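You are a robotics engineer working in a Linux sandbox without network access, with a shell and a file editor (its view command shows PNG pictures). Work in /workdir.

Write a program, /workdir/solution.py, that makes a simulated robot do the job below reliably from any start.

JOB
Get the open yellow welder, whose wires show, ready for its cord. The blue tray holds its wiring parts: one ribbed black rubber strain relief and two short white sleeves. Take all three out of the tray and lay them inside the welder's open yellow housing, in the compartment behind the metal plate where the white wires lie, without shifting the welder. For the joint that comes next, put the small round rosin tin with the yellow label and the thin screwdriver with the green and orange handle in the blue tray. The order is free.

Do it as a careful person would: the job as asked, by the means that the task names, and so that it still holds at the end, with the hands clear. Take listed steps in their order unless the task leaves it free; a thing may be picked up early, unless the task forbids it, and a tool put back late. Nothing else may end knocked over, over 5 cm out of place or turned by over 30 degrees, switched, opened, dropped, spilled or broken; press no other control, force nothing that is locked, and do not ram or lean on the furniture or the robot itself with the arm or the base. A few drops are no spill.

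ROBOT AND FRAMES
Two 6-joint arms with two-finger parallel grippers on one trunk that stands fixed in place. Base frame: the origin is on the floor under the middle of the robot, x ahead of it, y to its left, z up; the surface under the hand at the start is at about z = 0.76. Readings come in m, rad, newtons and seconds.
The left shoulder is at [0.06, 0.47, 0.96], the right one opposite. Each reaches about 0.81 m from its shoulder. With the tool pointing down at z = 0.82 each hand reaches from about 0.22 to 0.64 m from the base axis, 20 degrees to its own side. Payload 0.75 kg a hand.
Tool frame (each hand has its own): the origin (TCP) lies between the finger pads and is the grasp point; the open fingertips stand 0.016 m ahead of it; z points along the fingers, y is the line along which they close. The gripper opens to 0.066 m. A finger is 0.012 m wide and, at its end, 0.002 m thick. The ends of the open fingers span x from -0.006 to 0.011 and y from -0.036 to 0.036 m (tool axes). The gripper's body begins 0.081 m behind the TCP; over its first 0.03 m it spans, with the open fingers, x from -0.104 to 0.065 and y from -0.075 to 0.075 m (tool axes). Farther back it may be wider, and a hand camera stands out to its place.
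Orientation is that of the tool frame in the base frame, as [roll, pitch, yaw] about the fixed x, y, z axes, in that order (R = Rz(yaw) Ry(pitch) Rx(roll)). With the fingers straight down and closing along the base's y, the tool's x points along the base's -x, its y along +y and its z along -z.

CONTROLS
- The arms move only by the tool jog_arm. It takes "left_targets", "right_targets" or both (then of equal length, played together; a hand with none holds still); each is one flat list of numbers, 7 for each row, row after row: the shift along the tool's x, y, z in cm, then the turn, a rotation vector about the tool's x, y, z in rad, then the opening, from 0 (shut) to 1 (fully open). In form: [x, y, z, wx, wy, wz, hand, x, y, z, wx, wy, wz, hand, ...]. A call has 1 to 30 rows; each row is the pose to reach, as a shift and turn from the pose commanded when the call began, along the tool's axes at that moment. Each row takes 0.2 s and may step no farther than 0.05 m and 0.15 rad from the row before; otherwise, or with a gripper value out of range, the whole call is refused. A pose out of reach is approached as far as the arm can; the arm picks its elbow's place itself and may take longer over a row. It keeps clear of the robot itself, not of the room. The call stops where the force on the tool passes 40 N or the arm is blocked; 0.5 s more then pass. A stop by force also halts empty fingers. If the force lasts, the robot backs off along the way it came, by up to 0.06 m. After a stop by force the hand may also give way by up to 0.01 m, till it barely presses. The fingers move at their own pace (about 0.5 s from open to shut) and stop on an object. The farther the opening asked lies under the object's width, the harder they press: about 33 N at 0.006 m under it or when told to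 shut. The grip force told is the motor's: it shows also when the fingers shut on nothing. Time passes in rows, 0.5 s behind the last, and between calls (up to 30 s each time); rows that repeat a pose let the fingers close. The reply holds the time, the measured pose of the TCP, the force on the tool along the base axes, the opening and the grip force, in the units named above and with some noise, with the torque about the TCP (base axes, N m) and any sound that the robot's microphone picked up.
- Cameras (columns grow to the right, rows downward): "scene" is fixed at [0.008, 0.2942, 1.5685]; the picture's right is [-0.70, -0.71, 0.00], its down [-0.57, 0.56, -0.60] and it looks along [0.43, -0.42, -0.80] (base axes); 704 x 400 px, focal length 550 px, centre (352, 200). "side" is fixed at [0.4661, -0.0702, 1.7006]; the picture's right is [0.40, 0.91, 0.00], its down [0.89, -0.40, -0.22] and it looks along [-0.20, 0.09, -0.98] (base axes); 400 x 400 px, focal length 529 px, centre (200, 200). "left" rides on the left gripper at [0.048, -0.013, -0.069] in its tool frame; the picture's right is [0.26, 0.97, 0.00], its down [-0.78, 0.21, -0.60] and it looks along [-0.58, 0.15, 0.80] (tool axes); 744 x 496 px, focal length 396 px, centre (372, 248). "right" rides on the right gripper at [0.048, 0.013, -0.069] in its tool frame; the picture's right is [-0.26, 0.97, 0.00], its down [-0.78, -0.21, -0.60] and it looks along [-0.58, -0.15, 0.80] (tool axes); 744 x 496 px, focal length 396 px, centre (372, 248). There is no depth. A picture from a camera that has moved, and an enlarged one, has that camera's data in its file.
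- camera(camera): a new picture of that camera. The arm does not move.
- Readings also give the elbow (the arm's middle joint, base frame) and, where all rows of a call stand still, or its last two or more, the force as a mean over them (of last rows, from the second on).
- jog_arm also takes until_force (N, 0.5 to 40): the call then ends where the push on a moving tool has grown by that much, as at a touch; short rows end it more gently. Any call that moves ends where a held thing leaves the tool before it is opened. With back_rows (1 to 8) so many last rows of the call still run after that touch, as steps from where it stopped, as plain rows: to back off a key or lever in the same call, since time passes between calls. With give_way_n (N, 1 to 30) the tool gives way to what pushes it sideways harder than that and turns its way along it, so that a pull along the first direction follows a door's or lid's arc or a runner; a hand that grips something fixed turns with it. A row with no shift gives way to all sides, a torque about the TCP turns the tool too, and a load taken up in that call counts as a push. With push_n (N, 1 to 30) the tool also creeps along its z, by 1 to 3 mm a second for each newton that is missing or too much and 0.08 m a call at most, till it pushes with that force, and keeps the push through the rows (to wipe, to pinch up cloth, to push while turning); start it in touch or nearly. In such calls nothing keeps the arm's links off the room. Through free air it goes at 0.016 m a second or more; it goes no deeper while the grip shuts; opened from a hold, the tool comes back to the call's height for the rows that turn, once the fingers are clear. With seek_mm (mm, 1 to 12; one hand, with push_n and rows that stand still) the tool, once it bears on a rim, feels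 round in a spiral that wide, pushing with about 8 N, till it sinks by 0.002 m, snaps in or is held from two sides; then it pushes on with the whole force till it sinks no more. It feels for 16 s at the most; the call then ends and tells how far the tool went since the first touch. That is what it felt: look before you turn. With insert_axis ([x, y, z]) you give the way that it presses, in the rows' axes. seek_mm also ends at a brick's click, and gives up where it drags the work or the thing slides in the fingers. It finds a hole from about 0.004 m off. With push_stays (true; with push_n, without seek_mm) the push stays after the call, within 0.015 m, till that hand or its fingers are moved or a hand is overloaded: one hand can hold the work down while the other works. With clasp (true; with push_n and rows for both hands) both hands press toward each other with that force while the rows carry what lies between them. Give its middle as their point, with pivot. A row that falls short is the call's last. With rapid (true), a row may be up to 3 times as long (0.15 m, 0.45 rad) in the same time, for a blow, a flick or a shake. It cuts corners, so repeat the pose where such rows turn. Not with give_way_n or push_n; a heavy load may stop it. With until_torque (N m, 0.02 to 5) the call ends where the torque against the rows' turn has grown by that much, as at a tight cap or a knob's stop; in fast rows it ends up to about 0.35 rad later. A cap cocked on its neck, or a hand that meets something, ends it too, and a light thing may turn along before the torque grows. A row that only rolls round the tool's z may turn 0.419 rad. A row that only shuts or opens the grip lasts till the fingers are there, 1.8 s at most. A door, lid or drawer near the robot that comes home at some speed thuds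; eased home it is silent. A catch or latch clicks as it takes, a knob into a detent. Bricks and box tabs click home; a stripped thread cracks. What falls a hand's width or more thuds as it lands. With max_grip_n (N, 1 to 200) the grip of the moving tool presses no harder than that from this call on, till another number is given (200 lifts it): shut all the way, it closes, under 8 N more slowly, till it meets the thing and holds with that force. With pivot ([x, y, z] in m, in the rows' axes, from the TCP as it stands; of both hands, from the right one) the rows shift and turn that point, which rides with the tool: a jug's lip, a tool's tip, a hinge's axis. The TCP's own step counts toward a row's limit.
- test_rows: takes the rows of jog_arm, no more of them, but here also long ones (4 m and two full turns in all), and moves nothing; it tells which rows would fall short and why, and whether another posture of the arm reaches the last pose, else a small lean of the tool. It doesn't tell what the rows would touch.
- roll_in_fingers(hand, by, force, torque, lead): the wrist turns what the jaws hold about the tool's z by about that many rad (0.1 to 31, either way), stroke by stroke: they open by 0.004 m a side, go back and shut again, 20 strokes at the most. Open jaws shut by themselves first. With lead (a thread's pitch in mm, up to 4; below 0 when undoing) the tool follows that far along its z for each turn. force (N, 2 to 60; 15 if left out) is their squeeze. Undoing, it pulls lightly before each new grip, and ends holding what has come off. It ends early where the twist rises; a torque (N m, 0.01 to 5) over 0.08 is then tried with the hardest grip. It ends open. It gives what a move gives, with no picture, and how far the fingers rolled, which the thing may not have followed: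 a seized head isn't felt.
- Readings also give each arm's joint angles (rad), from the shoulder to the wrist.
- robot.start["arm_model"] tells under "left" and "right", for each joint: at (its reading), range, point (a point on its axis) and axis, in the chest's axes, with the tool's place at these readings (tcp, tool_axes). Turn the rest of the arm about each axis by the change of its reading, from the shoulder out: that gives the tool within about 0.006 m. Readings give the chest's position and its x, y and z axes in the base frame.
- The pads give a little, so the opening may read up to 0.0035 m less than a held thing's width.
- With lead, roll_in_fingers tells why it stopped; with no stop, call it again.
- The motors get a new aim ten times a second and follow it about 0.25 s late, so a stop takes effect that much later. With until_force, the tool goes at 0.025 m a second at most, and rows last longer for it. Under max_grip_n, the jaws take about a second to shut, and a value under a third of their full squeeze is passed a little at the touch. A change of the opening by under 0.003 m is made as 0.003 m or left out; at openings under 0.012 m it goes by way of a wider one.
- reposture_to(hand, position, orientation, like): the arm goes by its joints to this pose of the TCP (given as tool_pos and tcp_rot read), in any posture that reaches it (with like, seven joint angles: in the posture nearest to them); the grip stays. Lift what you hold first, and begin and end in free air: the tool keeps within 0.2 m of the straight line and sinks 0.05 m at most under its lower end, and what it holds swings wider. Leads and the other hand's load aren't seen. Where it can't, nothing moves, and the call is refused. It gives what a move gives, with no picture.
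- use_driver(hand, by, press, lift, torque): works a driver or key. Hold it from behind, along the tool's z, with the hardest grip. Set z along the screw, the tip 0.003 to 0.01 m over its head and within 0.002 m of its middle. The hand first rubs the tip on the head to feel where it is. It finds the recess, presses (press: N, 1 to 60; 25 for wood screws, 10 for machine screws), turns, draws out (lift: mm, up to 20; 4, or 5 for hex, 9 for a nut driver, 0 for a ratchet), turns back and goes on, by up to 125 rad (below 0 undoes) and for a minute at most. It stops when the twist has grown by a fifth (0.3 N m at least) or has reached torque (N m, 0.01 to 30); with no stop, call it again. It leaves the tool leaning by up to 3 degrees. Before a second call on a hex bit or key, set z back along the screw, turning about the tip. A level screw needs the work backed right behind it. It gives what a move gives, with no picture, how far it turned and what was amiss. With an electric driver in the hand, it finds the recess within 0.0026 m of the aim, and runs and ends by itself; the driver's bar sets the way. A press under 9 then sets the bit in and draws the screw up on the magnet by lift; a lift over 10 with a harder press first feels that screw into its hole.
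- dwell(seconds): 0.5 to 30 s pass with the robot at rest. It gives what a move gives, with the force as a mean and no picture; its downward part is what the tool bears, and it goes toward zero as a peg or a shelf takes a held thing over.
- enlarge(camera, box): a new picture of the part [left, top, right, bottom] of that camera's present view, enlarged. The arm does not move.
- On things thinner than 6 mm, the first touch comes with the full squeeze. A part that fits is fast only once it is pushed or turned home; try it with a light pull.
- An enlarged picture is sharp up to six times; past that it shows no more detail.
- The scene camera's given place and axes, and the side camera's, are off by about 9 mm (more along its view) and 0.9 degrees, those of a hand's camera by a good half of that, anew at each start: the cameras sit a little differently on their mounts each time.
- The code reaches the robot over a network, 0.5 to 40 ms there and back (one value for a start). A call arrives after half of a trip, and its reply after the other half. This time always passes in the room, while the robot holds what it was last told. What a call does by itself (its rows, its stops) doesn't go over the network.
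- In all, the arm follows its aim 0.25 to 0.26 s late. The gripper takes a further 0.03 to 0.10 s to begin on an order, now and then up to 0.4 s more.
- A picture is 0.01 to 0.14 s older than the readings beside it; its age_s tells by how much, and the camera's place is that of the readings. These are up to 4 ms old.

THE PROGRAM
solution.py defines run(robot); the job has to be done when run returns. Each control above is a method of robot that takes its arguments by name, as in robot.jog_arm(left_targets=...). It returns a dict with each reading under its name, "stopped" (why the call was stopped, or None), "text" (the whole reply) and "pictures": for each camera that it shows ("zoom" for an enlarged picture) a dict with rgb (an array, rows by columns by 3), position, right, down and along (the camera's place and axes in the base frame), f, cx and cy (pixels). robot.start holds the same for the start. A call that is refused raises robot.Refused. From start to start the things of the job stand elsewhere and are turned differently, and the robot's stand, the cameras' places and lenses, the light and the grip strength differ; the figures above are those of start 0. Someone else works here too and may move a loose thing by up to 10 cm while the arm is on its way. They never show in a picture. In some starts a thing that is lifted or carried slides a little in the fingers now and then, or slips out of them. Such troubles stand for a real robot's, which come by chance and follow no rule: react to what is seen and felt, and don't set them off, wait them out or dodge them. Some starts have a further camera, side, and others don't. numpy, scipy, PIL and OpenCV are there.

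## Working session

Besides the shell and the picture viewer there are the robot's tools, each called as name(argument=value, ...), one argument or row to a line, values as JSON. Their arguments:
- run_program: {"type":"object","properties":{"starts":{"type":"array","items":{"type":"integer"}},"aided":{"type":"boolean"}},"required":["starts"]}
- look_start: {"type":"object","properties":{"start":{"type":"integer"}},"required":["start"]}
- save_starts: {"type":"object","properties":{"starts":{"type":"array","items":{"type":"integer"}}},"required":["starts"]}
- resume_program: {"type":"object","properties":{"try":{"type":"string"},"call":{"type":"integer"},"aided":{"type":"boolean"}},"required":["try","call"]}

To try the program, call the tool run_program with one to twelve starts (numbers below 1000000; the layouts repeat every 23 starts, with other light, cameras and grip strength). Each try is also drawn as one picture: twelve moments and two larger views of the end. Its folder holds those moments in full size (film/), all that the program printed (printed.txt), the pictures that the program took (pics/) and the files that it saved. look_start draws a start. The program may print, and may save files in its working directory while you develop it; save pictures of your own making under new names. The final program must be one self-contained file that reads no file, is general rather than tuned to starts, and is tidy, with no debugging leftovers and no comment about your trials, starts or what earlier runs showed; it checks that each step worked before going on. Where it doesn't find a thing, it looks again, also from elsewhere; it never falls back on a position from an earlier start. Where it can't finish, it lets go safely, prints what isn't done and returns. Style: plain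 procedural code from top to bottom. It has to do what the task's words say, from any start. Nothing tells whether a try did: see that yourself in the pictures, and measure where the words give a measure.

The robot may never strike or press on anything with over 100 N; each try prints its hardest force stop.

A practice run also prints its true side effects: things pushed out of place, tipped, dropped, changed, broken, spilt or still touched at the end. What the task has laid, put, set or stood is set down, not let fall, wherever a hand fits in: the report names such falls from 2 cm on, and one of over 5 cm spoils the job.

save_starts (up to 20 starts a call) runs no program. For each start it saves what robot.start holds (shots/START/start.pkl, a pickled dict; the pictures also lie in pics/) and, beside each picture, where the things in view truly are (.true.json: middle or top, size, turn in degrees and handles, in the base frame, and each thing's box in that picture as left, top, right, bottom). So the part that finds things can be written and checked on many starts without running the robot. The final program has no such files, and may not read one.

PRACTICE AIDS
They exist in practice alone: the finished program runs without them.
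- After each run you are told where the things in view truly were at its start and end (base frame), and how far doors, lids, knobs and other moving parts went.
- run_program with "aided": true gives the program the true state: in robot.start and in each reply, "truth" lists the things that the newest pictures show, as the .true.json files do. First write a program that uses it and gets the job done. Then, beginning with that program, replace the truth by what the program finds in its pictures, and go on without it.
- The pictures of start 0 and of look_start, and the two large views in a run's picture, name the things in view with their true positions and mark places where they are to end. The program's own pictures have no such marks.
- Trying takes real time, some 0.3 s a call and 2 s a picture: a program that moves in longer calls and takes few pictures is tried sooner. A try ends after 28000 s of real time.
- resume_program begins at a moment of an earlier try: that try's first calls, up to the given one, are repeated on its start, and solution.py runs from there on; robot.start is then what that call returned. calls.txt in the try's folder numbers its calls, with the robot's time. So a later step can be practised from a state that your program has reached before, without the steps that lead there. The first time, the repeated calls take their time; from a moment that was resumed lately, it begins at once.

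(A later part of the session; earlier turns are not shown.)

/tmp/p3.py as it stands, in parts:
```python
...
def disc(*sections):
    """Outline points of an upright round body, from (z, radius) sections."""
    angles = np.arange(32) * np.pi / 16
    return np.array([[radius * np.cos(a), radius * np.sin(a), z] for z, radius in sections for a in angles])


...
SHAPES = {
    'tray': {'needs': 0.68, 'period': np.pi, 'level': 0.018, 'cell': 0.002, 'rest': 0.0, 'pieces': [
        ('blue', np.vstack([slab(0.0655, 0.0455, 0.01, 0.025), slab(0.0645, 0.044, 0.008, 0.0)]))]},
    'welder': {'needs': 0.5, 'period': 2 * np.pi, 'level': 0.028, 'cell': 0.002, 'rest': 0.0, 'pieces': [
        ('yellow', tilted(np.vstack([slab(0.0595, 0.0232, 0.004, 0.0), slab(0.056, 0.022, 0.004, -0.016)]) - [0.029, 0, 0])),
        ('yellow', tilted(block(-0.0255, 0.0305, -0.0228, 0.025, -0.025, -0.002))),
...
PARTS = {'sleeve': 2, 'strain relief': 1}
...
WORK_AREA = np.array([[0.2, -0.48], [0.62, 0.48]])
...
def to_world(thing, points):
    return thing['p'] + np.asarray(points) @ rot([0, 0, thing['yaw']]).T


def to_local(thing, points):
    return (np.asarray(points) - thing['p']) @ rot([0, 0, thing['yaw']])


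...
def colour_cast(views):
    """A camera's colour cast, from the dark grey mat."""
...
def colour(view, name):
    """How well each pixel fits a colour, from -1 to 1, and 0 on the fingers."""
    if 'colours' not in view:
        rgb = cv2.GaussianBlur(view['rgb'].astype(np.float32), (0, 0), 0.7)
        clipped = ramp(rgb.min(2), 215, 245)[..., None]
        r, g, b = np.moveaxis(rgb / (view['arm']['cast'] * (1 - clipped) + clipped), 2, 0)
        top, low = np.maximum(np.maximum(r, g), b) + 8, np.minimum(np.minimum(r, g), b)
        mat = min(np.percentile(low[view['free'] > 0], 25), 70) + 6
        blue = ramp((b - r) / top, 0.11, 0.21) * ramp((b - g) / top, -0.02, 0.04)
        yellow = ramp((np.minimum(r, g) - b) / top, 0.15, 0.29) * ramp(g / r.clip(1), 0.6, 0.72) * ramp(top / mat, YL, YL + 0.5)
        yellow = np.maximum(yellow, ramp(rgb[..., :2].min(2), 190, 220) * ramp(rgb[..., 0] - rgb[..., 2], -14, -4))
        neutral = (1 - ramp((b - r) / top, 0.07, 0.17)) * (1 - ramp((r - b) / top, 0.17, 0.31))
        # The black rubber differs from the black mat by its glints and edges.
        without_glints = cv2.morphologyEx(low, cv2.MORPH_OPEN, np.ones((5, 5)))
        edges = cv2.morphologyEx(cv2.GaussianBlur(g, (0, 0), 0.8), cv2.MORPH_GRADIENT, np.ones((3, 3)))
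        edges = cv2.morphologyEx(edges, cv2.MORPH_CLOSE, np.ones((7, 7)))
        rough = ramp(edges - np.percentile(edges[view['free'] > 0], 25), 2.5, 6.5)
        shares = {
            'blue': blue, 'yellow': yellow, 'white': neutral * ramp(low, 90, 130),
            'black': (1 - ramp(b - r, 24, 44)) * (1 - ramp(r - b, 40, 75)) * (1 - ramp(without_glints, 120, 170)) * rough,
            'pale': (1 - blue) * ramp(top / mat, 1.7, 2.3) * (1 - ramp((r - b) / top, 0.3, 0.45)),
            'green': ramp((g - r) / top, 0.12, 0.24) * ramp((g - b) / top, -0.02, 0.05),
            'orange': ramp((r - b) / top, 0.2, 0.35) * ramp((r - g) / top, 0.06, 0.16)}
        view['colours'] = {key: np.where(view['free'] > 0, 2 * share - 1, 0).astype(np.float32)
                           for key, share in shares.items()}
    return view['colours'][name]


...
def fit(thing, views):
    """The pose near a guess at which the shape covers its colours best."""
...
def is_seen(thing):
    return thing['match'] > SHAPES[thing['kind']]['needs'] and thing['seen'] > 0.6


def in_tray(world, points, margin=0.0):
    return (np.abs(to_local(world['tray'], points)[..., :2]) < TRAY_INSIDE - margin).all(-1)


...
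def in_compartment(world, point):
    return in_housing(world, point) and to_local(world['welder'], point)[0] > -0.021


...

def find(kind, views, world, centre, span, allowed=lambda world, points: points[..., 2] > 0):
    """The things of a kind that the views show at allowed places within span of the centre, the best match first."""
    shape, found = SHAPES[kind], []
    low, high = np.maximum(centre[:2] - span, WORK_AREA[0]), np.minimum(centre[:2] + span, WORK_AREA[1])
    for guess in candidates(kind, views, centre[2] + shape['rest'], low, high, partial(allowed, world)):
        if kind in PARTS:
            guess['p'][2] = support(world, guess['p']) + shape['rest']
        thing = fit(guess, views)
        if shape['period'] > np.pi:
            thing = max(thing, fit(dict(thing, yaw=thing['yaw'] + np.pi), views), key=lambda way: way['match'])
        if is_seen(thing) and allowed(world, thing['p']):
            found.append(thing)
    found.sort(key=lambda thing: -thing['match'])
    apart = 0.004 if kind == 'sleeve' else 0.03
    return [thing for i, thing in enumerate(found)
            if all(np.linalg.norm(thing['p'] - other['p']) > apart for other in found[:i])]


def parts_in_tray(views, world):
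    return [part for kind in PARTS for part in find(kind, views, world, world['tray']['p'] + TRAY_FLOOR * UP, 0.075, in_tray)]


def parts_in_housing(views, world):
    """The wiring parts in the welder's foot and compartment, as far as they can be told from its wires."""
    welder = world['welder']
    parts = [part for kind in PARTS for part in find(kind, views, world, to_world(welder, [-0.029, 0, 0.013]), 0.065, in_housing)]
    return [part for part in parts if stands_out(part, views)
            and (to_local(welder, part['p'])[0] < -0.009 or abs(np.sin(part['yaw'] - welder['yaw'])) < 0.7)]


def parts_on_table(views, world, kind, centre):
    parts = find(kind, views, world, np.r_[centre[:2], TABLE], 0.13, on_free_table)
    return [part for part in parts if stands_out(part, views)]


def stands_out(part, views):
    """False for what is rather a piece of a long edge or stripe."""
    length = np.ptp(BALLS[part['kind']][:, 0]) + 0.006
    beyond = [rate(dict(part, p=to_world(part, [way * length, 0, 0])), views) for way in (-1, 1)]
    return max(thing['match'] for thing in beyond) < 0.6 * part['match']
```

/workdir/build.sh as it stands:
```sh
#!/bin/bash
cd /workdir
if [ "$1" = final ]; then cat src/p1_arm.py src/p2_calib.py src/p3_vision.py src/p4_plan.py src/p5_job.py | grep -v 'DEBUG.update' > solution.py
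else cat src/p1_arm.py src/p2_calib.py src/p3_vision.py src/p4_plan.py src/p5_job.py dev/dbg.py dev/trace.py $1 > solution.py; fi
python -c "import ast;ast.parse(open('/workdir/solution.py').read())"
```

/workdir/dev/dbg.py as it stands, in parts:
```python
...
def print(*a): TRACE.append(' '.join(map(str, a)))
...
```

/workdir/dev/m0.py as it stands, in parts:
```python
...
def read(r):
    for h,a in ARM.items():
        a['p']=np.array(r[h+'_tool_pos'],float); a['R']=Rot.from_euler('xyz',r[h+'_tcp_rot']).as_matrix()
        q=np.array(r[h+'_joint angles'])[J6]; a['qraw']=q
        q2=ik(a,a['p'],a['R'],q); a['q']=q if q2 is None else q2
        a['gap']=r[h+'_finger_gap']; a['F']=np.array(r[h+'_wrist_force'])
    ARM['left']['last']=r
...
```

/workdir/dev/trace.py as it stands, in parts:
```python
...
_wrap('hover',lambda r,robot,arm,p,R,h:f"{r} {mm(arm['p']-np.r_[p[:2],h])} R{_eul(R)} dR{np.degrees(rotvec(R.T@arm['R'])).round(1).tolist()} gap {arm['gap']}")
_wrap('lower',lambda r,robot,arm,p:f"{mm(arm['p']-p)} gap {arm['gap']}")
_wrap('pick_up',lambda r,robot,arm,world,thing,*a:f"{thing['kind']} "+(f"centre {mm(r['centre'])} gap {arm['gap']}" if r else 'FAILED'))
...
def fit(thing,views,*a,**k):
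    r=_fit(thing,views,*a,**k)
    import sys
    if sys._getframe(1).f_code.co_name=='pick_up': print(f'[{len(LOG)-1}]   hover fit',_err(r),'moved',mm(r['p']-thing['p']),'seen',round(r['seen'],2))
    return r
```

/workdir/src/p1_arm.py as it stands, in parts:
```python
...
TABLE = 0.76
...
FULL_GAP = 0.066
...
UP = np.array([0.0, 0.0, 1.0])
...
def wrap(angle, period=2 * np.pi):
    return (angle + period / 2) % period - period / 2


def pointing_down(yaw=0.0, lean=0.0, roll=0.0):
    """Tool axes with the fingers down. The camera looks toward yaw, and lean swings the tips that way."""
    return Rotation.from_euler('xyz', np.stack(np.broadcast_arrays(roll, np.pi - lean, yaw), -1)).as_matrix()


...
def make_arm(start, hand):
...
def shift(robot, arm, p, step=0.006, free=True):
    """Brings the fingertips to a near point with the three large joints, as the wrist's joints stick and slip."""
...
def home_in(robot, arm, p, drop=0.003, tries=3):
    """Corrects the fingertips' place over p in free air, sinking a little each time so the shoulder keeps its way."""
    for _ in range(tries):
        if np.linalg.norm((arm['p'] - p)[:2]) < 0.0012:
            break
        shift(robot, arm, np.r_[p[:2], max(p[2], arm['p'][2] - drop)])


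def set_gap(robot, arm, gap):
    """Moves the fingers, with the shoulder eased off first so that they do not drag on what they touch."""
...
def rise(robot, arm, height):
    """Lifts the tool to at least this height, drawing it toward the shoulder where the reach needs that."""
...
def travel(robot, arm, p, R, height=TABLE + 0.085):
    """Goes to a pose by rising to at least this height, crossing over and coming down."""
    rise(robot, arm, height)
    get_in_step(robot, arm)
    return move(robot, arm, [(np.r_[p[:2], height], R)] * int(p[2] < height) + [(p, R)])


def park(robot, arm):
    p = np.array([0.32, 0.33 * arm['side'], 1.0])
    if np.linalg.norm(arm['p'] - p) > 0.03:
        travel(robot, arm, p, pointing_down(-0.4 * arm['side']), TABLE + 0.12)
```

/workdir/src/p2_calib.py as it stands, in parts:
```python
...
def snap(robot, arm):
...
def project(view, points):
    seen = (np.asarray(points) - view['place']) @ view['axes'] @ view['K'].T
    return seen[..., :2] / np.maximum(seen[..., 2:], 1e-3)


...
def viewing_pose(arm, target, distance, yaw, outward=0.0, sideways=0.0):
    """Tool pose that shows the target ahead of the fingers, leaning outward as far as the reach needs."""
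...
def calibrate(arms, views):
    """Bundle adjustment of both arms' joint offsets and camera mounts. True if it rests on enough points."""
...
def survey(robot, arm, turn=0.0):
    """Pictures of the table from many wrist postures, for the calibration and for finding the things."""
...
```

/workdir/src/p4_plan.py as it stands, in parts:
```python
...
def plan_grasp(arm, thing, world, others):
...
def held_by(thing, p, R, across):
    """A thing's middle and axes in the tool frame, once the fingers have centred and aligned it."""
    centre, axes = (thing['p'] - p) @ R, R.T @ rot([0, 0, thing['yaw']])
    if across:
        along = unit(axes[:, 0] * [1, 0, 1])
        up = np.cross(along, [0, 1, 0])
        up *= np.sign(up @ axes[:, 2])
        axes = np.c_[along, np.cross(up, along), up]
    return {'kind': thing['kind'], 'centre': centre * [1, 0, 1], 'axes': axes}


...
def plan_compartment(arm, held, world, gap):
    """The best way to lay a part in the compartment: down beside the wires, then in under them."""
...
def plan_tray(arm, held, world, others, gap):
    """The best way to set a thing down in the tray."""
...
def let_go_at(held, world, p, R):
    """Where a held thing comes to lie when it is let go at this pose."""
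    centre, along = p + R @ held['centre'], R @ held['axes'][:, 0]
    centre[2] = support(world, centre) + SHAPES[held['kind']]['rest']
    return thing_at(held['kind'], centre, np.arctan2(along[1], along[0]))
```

```bash
cd /workdir && sed 's/YL, YL + 0.5/1.6, 2.1/' /tmp/p3.py > src/p3_vision.py && python - <<'E'
s=open('src/p3_vision.py').read()
s=s.replace("'welder': {'needs': 0.5,","'welder': {'needs': 0.42,").replace("'tray': {'needs': 0.68,","'tray': {'needs': 0.5,")
s=s.replace("""    parts = find(kind, views, world, np.r_[centre[:2], TABLE], 0.13, on_free_table)
    return [part for part in parts if stands_out(part, views)]
""","""    parts = find(kind, views, world, np.r_[centre[:2], TABLE], 0.13, on_free_table)
    return [part for part in parts if stands_out(part, views) and on_mat(part, views)]
""")
s+='''

def on_mat(part, views):
    """False for what lies at or beyond the dark mat's edge, where the surroundings are pale."""
    ring, pale = to_world(part, disc((0.0, 0.03))), []
    for view in views:
        columns, rows = np.clip(project(view, ring), -1, view['free'].shape[::-1]).astype(int).T + 1
        pale.extend(np.pad(colour(view, 'pale'), 1)[rows, columns])
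    return np.sum(np.greater(pale, 0)) < 0.25 * np.count_nonzero(pale)
'''
s=s.replace("def find(kind, views, world, centre, span, allowed=lambda world, points: points[..., 2] > 0):","""def in_work_area(world, points):
    return ((points[..., :2] > WORK_AREA[0]) & (points[..., :2] < WORK_AREA[1])).all(-1)


def find(kind, views, world, centre, span, allowed=in_work_area):""")
open('src/p3_vision.py','w').write(s)
E
cat > src/p5_job.py <<'E'


# ---------------------------------------------------------------- looking

def look(robot, arm, targets, turn=0.0, distance=0.24):
    """Close pictures of places on the table from two sides, beginning with the nearer side."""
    yaws = sorted(arm['side'] * (np.array([-1.7, 1.1]) + turn), key=lambda yaw: -np.vdot(pointing_down(yaw), arm['R']))
    poses = [viewing_pose(arm, np.r_[target[:2], TABLE + 0.015], distance, yaw)
             for yaw, order in zip(yaws, (-1, 1)) for target in targets[::order]]
    return [snap(robot, arm) for pose in poses if pose is not None and travel(robot, arm, *pose)]


def arm_near(robot, arms, p):
    """The arm on the side of this place, with the other one cleared out of its way."""
    arm, other = arms if p[1] > -0.06 else arms[::-1]
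    park(robot, other)
    return arm


def track(world, kind, views, centre, span):
    """Updates the pose of one of the large things. False if the views do not show it."""
    found = [fit(world[kind], views)] if kind in world else []
    if not found or not is_seen(found[0]) or np.linalg.norm(found[0]['p'] - world[kind]['p']) > 0.008:
        found = find(kind, views, world, np.r_[centre[:2], TABLE], span)
    if found:
        world[kind] = found[0]
    return bool(found)


def search(robot, arms, world, kind):
    """Looks for one of the large things where it was last, then over the whole work area."""
    places = [np.array([x, y, TABLE]) for y in (0.1, 0.3, -0.1, -0.3) for x in (0.33, 0.5)]
    if kind in world:
        places = sorted(places + [world[kind]['p']], key=lambda place: np.linalg.norm(place - world[kind]['p']))
    for place in places:
        for _ in range(2):
            if not track(world, kind, look(robot, arm_near(robot, arms, place), [place]), place, 0.15):
                break
            if np.linalg.norm((world[kind]['p'] - place)[:2]) < 0.04:
                return True
            place = world[kind]['p']
    return False


def inspect(robot, arms, world, turn):
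    """Fresh pictures of the tray and the welder, whose poses they update."""
    for _ in range(3):
        places = [world['tray']['p'], world['welder']['p']]
        views = look(robot, arm_near(robot, arms, places[1]), places, turn)
        for kind in ('tray', 'welder'):
            if not track(world, kind, views, world[kind]['p'], 0.15):
                search(robot, arms, world, kind)
        if np.abs(np.array(places) - [world['tray']['p'], world['welder']['p']]).max() < 0.03:
            break
    return views


def lost_parts(robot, arms, world, kinds):
    """Looks on the table around the tray and the welder for wiring parts of these kinds."""
    middle = (world['tray']['p'] + world['welder']['p']) / 2
    for offset in ([0, -0.08, 0], [0, 0.08, 0], [0.1, -0.08, 0], [0, -0.2, 0], [0, 0.2, 0]):
        views = look(robot, arm_near(robot, arms, middle + offset), [middle + offset], 0.5)
        for part in [part for kind in kinds for part in parts_on_table(views, world, kind, middle + offset)]:
            close = look(robot, arm_near(robot, arms, part['p']), [part['p']], 0.0, 0.2)
            found = parts_on_table(close, world, part['kind'], part['p'])
            if found:
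                return found[:1]
    return []


# ---------------------------------------------------------------- picking up and setting down

def holds_something(arm):
    return arm['gap_asked'] == 0 and arm['gap'] > 0.0012


def hover(robot, arm, p, R, height):
    """Comes to rest at this height straight over p."""
    spot = np.r_[p[:2], height]
    if not travel(robot, arm, spot + 0.012 * UP, R, height + 0.012 if holds_something(arm) else TABLE + 0.085):
        return False
    shift(robot, arm, spot + 0.005 * UP)
    home_in(robot, arm, spot)
    return np.linalg.norm(arm['p'] - spot) < 0.012


def lower(robot, arm, p, free=True):
    """Sinks to p in short stages, each of which corrects the one before, until something bears the tool."""
    stalls = 0
    while arm['p'][2] > p[2] + 0.0006 and stalls < 2:
        left = arm['p'][2] - p[2]
        stage = left if left < 0.005 else (left - 0.003) / np.ceil((left - 0.003) / 0.009)
        shift(robot, arm, p + (left - stage) * UP, 0.004, free or left > 0.008)
        stalls += arm['p'][2] - p[2] > left - 0.3 * stage


def withdraw(robot, arm):
    """Draws the fingers back along their own length, and up."""
    shift(robot, arm, arm['p'] - 0.02 * arm['R'][:, 2], 0.005, free=False)
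    rise(robot, arm, TABLE + 0.085)


def still_there(thing, view):
    now = fit(thing, [view])
    along, across, _ = np.abs(to_local(thing, now['p']))
    turned = SHAPES[thing['kind']]['period'] and abs(wrap(now['yaw'] - thing['yaw'])) > 0.2
    return now['match'] > 0.6 * thing['match'] and along < 0.006 and across < 0.004 and not turned


def pick_up(robot, arm, world, thing, others):
    """Grips and lifts a thing. Returns how it is held, or None with the hand empty and clear.

    A last picture shows whether the thing is still there, unless two looks have agreed on that already.
    """
    grasp = plan_grasp(arm, thing, world, others)
    if not np.isfinite(grasp['cost']):
        return None
    start, before = grasp['p'] - grasp['way'], world.get('last tried')
    world['last tried'] = thing
    set_gap(robot, arm, grasp['gap'])
    if not hover(robot, arm, start, grasp['R'], max(TABLE + 0.035, start[2] + 0.02)):
        return None
    if not still_there(thing, snap(robot, arm)) and (before is None or np.linalg.norm(thing['p'] - before['p']) > 0.003):
        return None
    lower(robot, arm, start)
    if grasp['way'].any():
        shift(robot, arm, grasp['p'], 0.004, free=False)
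    if arm['p'][2] < grasp['p'][2] + 0.004:
        held = held_by(thing, arm['p'], arm['R'], grasp['across'])
        set_gap(robot, arm, 0.0)
        if holds_something(arm) and -0.007 < arm['gap'] - grasp['width'] < 0.003:
            shift(robot, arm, np.r_[arm['p'][:2], CARRY_HEIGHTS[thing['kind']]], free=False)
            if holds_something(arm):
                return dict(held, width=arm['gap'] + 0.002, release=min(arm['gap'] + 0.006, FULL_GAP))
        set_gap(robot, arm, grasp['gap'])
    withdraw(robot, arm)
    return None


def set_down(robot, arm, world, held, plan):
    """Carries the held thing to a planned pose and lets go. Returns where it lies, or None if it was lost."""
    start, thing = plan['p'] - plan['way'], None
    if hover(robot, arm, start, plan['R'], CARRY_HEIGHTS[held['kind']]) and holds_something(arm):
        lower(robot, arm, start, free=plan['way'].any())
        for share in (0.5, 1.0) if plan['way'].any() else ():
            shift(robot, arm, start + share * plan['way'], 0.004)
    if holds_something(arm):
        thing = let_go_at(held, world, arm['p'], arm['R'])
    set_gap(robot, arm, held['release'])
    withdraw(robot, arm)
    return thing


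# ---------------------------------------------------------------- the job

CARRY_HEIGHTS = {'sleeve': TABLE + 0.04, 'strain relief': TABLE + 0.044, 'tin': TABLE + 0.038, 'screwdriver': TABLE + 0.048}


def move_part(robot, arms, world, parts):
    """Takes the handiest of the loose parts to the compartment, or first to a better place in the tray."""
    arm = arm_near(robot, arms, parts[0]['p'])
    costs = [plan_grasp(arm, part, world, [other for other in parts if other is not part])['cost']
             + 10 * (part['kind'] != 'sleeve') for part in parts]
    part = parts[int(np.argmin(costs))]
    others = [other for other in parts if other is not part]
    held = pick_up(robot, arm, world, part, others)
    if held is None:
        return None
    plan = plan_compartment(arm, held, world, max(held['release'], 0.012)) if held['across'] else {'cost': np.inf}
    handy = in_tray(world, part['p'], 0.025) and held['across'] and np.isfinite(plan['cost'])
    if plan['cost'] > 20 and not handy:
        plan = plan_tray(arm, held, world, others, held['release'])
    return set_down(robot, arm, world, held, plan)


def lay_parts(robot, arms, world):
    """Lays the wiring parts in the welder's compartment. Returns the kinds of those that are not there."""
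    laid, turn = dict.fromkeys(PARTS, 0), 0.0
    for attempt in range(16):
        views = inspect(robot, arms, world, turn)
        parts, inside = parts_in_tray(views, world), []
        for part in parts_in_housing(views, world):
            (inside if in_compartment(world, part['p']) else parts).append(part)
        for kind, count in PARTS.items():
            laid[kind] = min(max(laid[kind], sum(part['kind'] == kind for part in inside)),
                             max(count - sum(part['kind'] == kind for part in parts), 0))
        missing = [kind for kind in PARTS if laid[kind] < PARTS[kind]]
        if not missing:
            break
        if not parts and not turn:
            turn = 0.6
            continue
        parts, turn = parts or lost_parts(robot, arms, world, missing), 0.0
        if not parts:
            break
        part = move_part(robot, arms, world, parts)
        if part is not None and in_compartment(world, part['p']):
            laid[part['kind']] += 1
    return missing


def is_stowed(world, kind):
    thing = world[kind]
    if kind == 'tin':
        return in_tray(world, thing['p'], 0.026)
    return in_tray(world, thing['p']) and in_tray(world, to_world(thing, [-0.055, 0, 0]))


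def stow(robot, arms, world, kind):
    """Puts the tin or the screwdriver in the tray. True once it is seen there."""
    for attempt in range(7):
        if not search(robot, arms, world, kind):
            return False
        arm = arm_near(robot, arms, world[kind]['p'])
        if not track(world, 'tray', look(robot, arm, [world['tray']['p']]), world['tray']['p'], 0.15):
            search(robot, arms, world, 'tray')
        if is_stowed(world, kind):
            return True
        held = pick_up(robot, arm, world, world[kind], []) if attempt < 6 else None
        if held is not None:
            world[kind] = set_down(robot, arm, world, held, plan_tray(arm, held, world, [], held['release'])) or world[kind]
    return False


def get_ready(robot, arms):
    """Calibrates the arms and finds the large things. Returns them by kind."""
    views, world = [], {}
    for arm in arms:
        park(robot, arm)
    for turn in (0.0, 0.25):
        for arm in arms:
            views += survey(robot, arm, turn)
        if calibrate(arms, views):
            break
    for arm in arms:
        arm['cast'] = colour_cast([view for view in views if view['arm'] is arm])
    for kind in ('tray', 'welder', 'tin', 'screwdriver'):
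        if not track(world, kind, views, WORK_AREA.mean(0), 0.5):
            search(robot, arms, world, kind)
    return world


def run(robot):
    arms = [make_arm(robot.start, hand) for hand in ('left', 'right')]
    world = get_ready(robot, arms)
    undone = [f'the {kind} was not found' for kind in ('tray', 'welder') if kind not in world]
    if not undone:
        undone += [f'a {kind} is not in the welder' for kind in lay_parts(robot, arms, world)]
        undone += [f'the {kind} is not in the tray' for kind in ('tin', 'screwdriver') if not stow(robot, arms, world, kind)]
    for arm in arms:
        park(robot, arm)
    print('Not done: ' + '; '.join(undone) + '.' if undone else 'Done.')
E
python - <<'E'
s=open('/workdir/src/p4_plan.py').read()
s=s.replace("'centre': centre * [1, 0, 1], 'axes': axes}","'centre': centre * [1, 0, 1], 'axes': axes, 'across': across}")
open('/workdir/src/p4_plan.py','w').write(s)
s=open('/workdir/dev/trace.py').read()
s=s.replace("=='pick_up': print","=='still_there': print").replace("lambda r,robot,arm,p:f","lambda r,robot,arm,p,**k:f")
open('/workdir/dev/trace.py','w').write(s)
E
python dev/t13.py | head -6; ./build.sh
```

```text
['[ 1.8 -2.   0. ] 0.0 m0.90 s1.00', '[ 2.5 -1.3  0. ] 0.2 m0.61 s0.97', '[ 3.2 -0.8  0. ] 0.0 m0.91 s1.00']
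   [('sleeve', '[ 2.3 -1.7  0.3] -1.0 m0.73 s1.00'), ('sleeve', '[ 2.3 -1.5  0.3] 0.1 m0.70 s1.00'), ('strain', '[ 2.8 -2.8 -0.7] -176.3 m0.65 s1.00'), ('sleeve', '[-59.9  59.   -3.5] -84.6 m0.61 s1.00'), ('strain', '[-94.5  -1.7  -4.5] 43.1 m0.53 s1.00')]
['[-5.  -2.5  0. ] 0.0 m0.91 s1.00', '[-4.8 -2.5  0. ] -0.3 m0.60 s0.96', '[-5.  -2.3  0. ] 0.0 m0.93 s1.00']
   [('sleeve', '[-5.9 -2.2  0.3] 1.3 m0.72 s1.00'), ('sleeve', '[-5.4 -2.2  0.3] -2.2 m0.72 s1.00'), ('strain', '[-5.  -3.8 -0.7] 178.8 m0.66 s1.00'), ('sleeve', '[-67.2  51.   -3.5] 87.1 m0.69 s0.73'), ('strain', '[-95.3 -15.5  -4.5] 20.8 m0.54 s0.94')]
['[-1.3  0.   0. ] -0.3 m0.91 s0.97', '[-1.   0.5  0. ] 0.2 m0.64 s0.98', '[0.  0.3 0. ] 0.0 m0.80 s1.00']
   [('sleeve', '[-0.6 -0.1  0.3] -1.0 m0.72 s1.00'), ('sleeve', '[-0.8 -0.   0.3] 0.2 m0.71 s1.00'), ('strain', '[-0.5 -1.8 -0.7] 179.8 m0.72 s1.00')]
```

run_program(
  starts=[1,2,3,4],
  aided=true,
)

```text
start 1: the program ran to its end; ended at 471 s after 275 calls; force stops 0; side effects: none; picture: runs/016_start1/film.png
truly, at the start (base frame, m): spare strain relief middle [0.37, -0.02, 0.772], turned -90.0 degrees; open welder middle [0.539, 0.06, 0.786], turned -89.0 degrees; insulating sleeve middle [0.37, 0.01, 0.766], turned 0.0 degrees; insulating sleeve middle [0.37, 0.035, 0.766], turned 0.0 degrees; rosin tin middle [0.39, 0.14, 0.77], turned -90.0 degrees; parts tray middle [0.365, 0.009, 0.772], turned -90.0 degrees; small screwdriver middle [0.461, -0.286, 0.766], turned -23.0 degrees; rosin tin lid middle [0.39, 0.14, 0.779], turned -90.0 degrees; short screw middle [0.635, 0.11, 0.762], turned 20.0 degrees; housing cover middle [0.698, 0.144, 0.808], turned -86.0 degrees
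truly, at the end (base frame, m): spare strain relief middle [0.555, 0.033, 0.779], turned 6.0 degrees; open welder middle [0.544, 0.058, 0.786], turned -84.0 degrees; insulating sleeve middle [0.561, 0.05, 0.769], turned 5.0 degrees; insulating sleeve middle [0.566, 0.046, 0.77], turned 10.0 degrees; rosin tin middle [0.357, 0.025, 0.774], turned -79.0 degrees; parts tray middle [0.365, 0.007, 0.772], turned -90.0 degrees; small screwdriver middle [0.394, 0.024, 0.781], turned 86.0 degrees; rosin tin lid middle [0.357, 0.025, 0.783], turned -79.0 degrees; heater plate middle [0.647, -0.209, 0.771], turned -92.0 degrees
truly, parts that move: pliers handle turns from 0 (shut) to 28 (open) degrees: 0 at the start, 0 to 0 on the way, 0 at the end
   ## call 94 parts tray moved [0.0, -2.0, 0.0]
[97] pick_up sleeve FAILED
   ## call 164 open welder moved [5.0, -2.0, 5.0]
Done.

start 2: the program ran to its end; ended at 423 s after 244 calls; force stops 0; side effects: none; picture: runs/016_start2/film.png
truly, at the start (base frame, m): spare strain relief middle [0.32, 0.03, 0.772], turned -90.0 degrees; open welder middle [0.423, 0.113, 0.786], turned -90.0 degrees; insulating sleeve middle [0.32, 0.06, 0.766], turned 0.0 degrees; insulating sleeve middle [0.32, 0.085, 0.766], turned 0.0 degrees; rosin tin middle [0.34, 0.19, 0.77], turned -90.0 degrees; parts tray middle [0.315, 0.059, 0.772], turned -90.0 degrees; small screwdriver middle [0.448, -0.192, 0.766], turned 28.0 degrees; rosin tin lid middle [0.34, 0.19, 0.779], turned -90.0 degrees; heater plate middle [0.597, -0.159, 0.771], turned -92.0 degrees; short screw middle [0.585, 0.16, 0.762], turned 20.0 degrees; housing cover middle [0.648, 0.194, 0.808], turned -86.0 degrees; heater plate middle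 [0.666, -0.177, 0.771], turned -91.0 degrees; closed welder middle [0.644, 0.268, 0.786], turned -86.0 degrees; short screw middle [0.61, 0.44, 0.762], turned 160.0 degrees; short screw middle [0.58, -0.405, 0.762], turned -70.0 degrees
truly, at the end (base frame, m): spare strain relief middle [0.439, 0.091, 0.776], turned 0.0 degrees; open welder middle [0.423, 0.113, 0.786], turned -90.0 degrees; insulating sleeve middle [0.439, 0.081, 0.772], turned -175.0 degrees; insulating sleeve middle [0.447, 0.103, 0.766], turned 0.0 degrees; rosin tin middle [0.305, 0.089, 0.774], turned -79.0 degrees; parts tray middle [0.312, 0.065, 0.772], turned -89.0 degrees; small screwdriver middle [0.341, 0.083, 0.78], turned 76.0 degrees; rosin tin lid middle [0.305, 0.089, 0.783], turned -79.0 degrees; short screw middle [0.58, -0.405, 0.762], turned -70.0 degrees; long-nose pliers middle [0.664, -0.367, 0.766], turned -35.0 degrees; heater plate middle [0.597, -0.159, 0.771], turned -92.0 degrees; pliers handle middle [0.66, -0.33, 0.766], turned to 0.0 degrees (shut 0.0, open 28.0); heater plate middle [0.666, -0.177, 0.771], turned -91.0 degrees
truly, parts that move: pliers handle turns from 0 (shut) to 28 (open) degrees: 0 at the start, 0 to 0 on the way, 0 at the end
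   ## call 93 parts tray moved [0.0, 6.0, 1.0]
   ## call 130 parts tray moved [-3.0, 0.0, 0.0]
Done.

start 3: the program ran to its end; ended at 426 s after 243 calls; force stops 0; side effects: none; picture: runs/016_start3/film.png
truly, at the start (base frame, m): spare strain relief middle [0.37, -0.02, 0.772], turned -90.0 degrees; open welder middle [0.473, 0.063, 0.786], turned -90.0 degrees; insulating sleeve middle [0.37, 0.01, 0.766], turned 0.0 degrees; insulating sleeve middle [0.37, 0.035, 0.766], turned 0.0 degrees; rosin tin middle [0.39, 0.14, 0.77], turned -90.0 degrees; parts tray middle [0.365, 0.009, 0.772], turned -90.0 degrees; small screwdriver middle [0.437, -0.217, 0.766], turned -153.0 degrees; rosin tin lid middle [0.39, 0.14, 0.779], turned -90.0 degrees; short screw middle [0.635, 0.11, 0.762], turned 20.0 degrees; heater plate middle [0.647, -0.209, 0.771], turned -92.0 degrees; housing cover middle [0.698, 0.144, 0.808], turned -86.0 degrees
truly, at the end (base frame, m): spare strain relief middle [0.495, 0.038, 0.776], turned -2.0 degrees; open welder middle [0.473, 0.058, 0.786], turned -89.0 degrees; insulating sleeve middle [0.49, 0.026, 0.772], turned 9.0 degrees; insulating sleeve middle [0.489, 0.05, 0.769], turned -1.0 degrees; rosin tin middle [0.358, 0.027, 0.774], turned -90.0 degrees; parts tray middle [0.365, 0.009, 0.772], turned -90.0 degrees; small screwdriver middle [0.396, 0.026, 0.781], turned 78.0 degrees; rosin tin lid middle [0.358, 0.027, 0.783], turned -90.0 degrees; heater plate middle [0.647, -0.209, 0.771], turned -92.0 degrees
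truly, parts that move: pliers handle turns from 0 (shut) to 28 (open) degrees: 0 at the start, 0 to 0 on the way, 0 at the end
   ## call 143 open welder moved [0.0, -5.0, 1.0]
Done.

start 4: the program ran to its end; ended at 426 s after 250 calls; force stops 0; side effects: none; picture: runs/016_start4/film.png
truly, at the start (base frame, m): spare strain relief middle [0.37, 0.03, 0.772], turned -90.0 degrees; open welder middle [0.472, 0.114, 0.786], turned -90.0 degrees; insulating sleeve middle [0.37, 0.06, 0.766], turned 0.0 degrees; insulating sleeve middle [0.37, 0.085, 0.766], turned 0.0 degrees; rosin tin middle [0.39, 0.19, 0.77], turned -90.0 degrees; parts tray middle [0.365, 0.059, 0.772], turned -90.0 degrees; small screwdriver middle [0.472, -0.184, 0.766], turned 120.0 degrees; rosin tin lid middle [0.39, 0.19, 0.779], turned -90.0 degrees; heater plate middle [0.647, -0.159, 0.771], turned -92.0 degrees; short screw middle [0.635, 0.16, 0.762], turned 20.0 degrees; housing cover middle [0.698, 0.194, 0.808], turned -86.0 degrees; heater plate middle [0.716, -0.176, 0.771], turned -90.0 degrees
truly, at the end (base frame, m): spare strain relief middle [0.489, 0.084, 0.777], turned -1.0 degrees; open welder middle [0.473, 0.114, 0.786], turned -90.0 degrees; insulating sleeve middle [0.497, 0.097, 0.767], turned 1.0 degrees; insulating sleeve middle [0.491, 0.104, 0.769], turned -2.0 degrees; rosin tin middle [0.359, 0.085, 0.774], turned -95.0 degrees; parts tray middle [0.365, 0.069, 0.772], turned -90.0 degrees; small screwdriver middle [0.394, 0.082, 0.78], turned 87.0 degrees; rosin tin lid middle [0.359, 0.085, 0.783], turned -95.0 degrees; heater plate middle [0.647, -0.159, 0.771], turned -92.0 degrees
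truly, parts that move: pliers handle turns from 0 (shut) to 28 (open) degrees: 0 at the start, 0 to 0 on the way, 0 at the end
   ## call 61 parts tray moved [0.0, 3.0, 0.0]
   ## call 99 parts tray moved [0.0, 7.0, 0.0]
Done.
```

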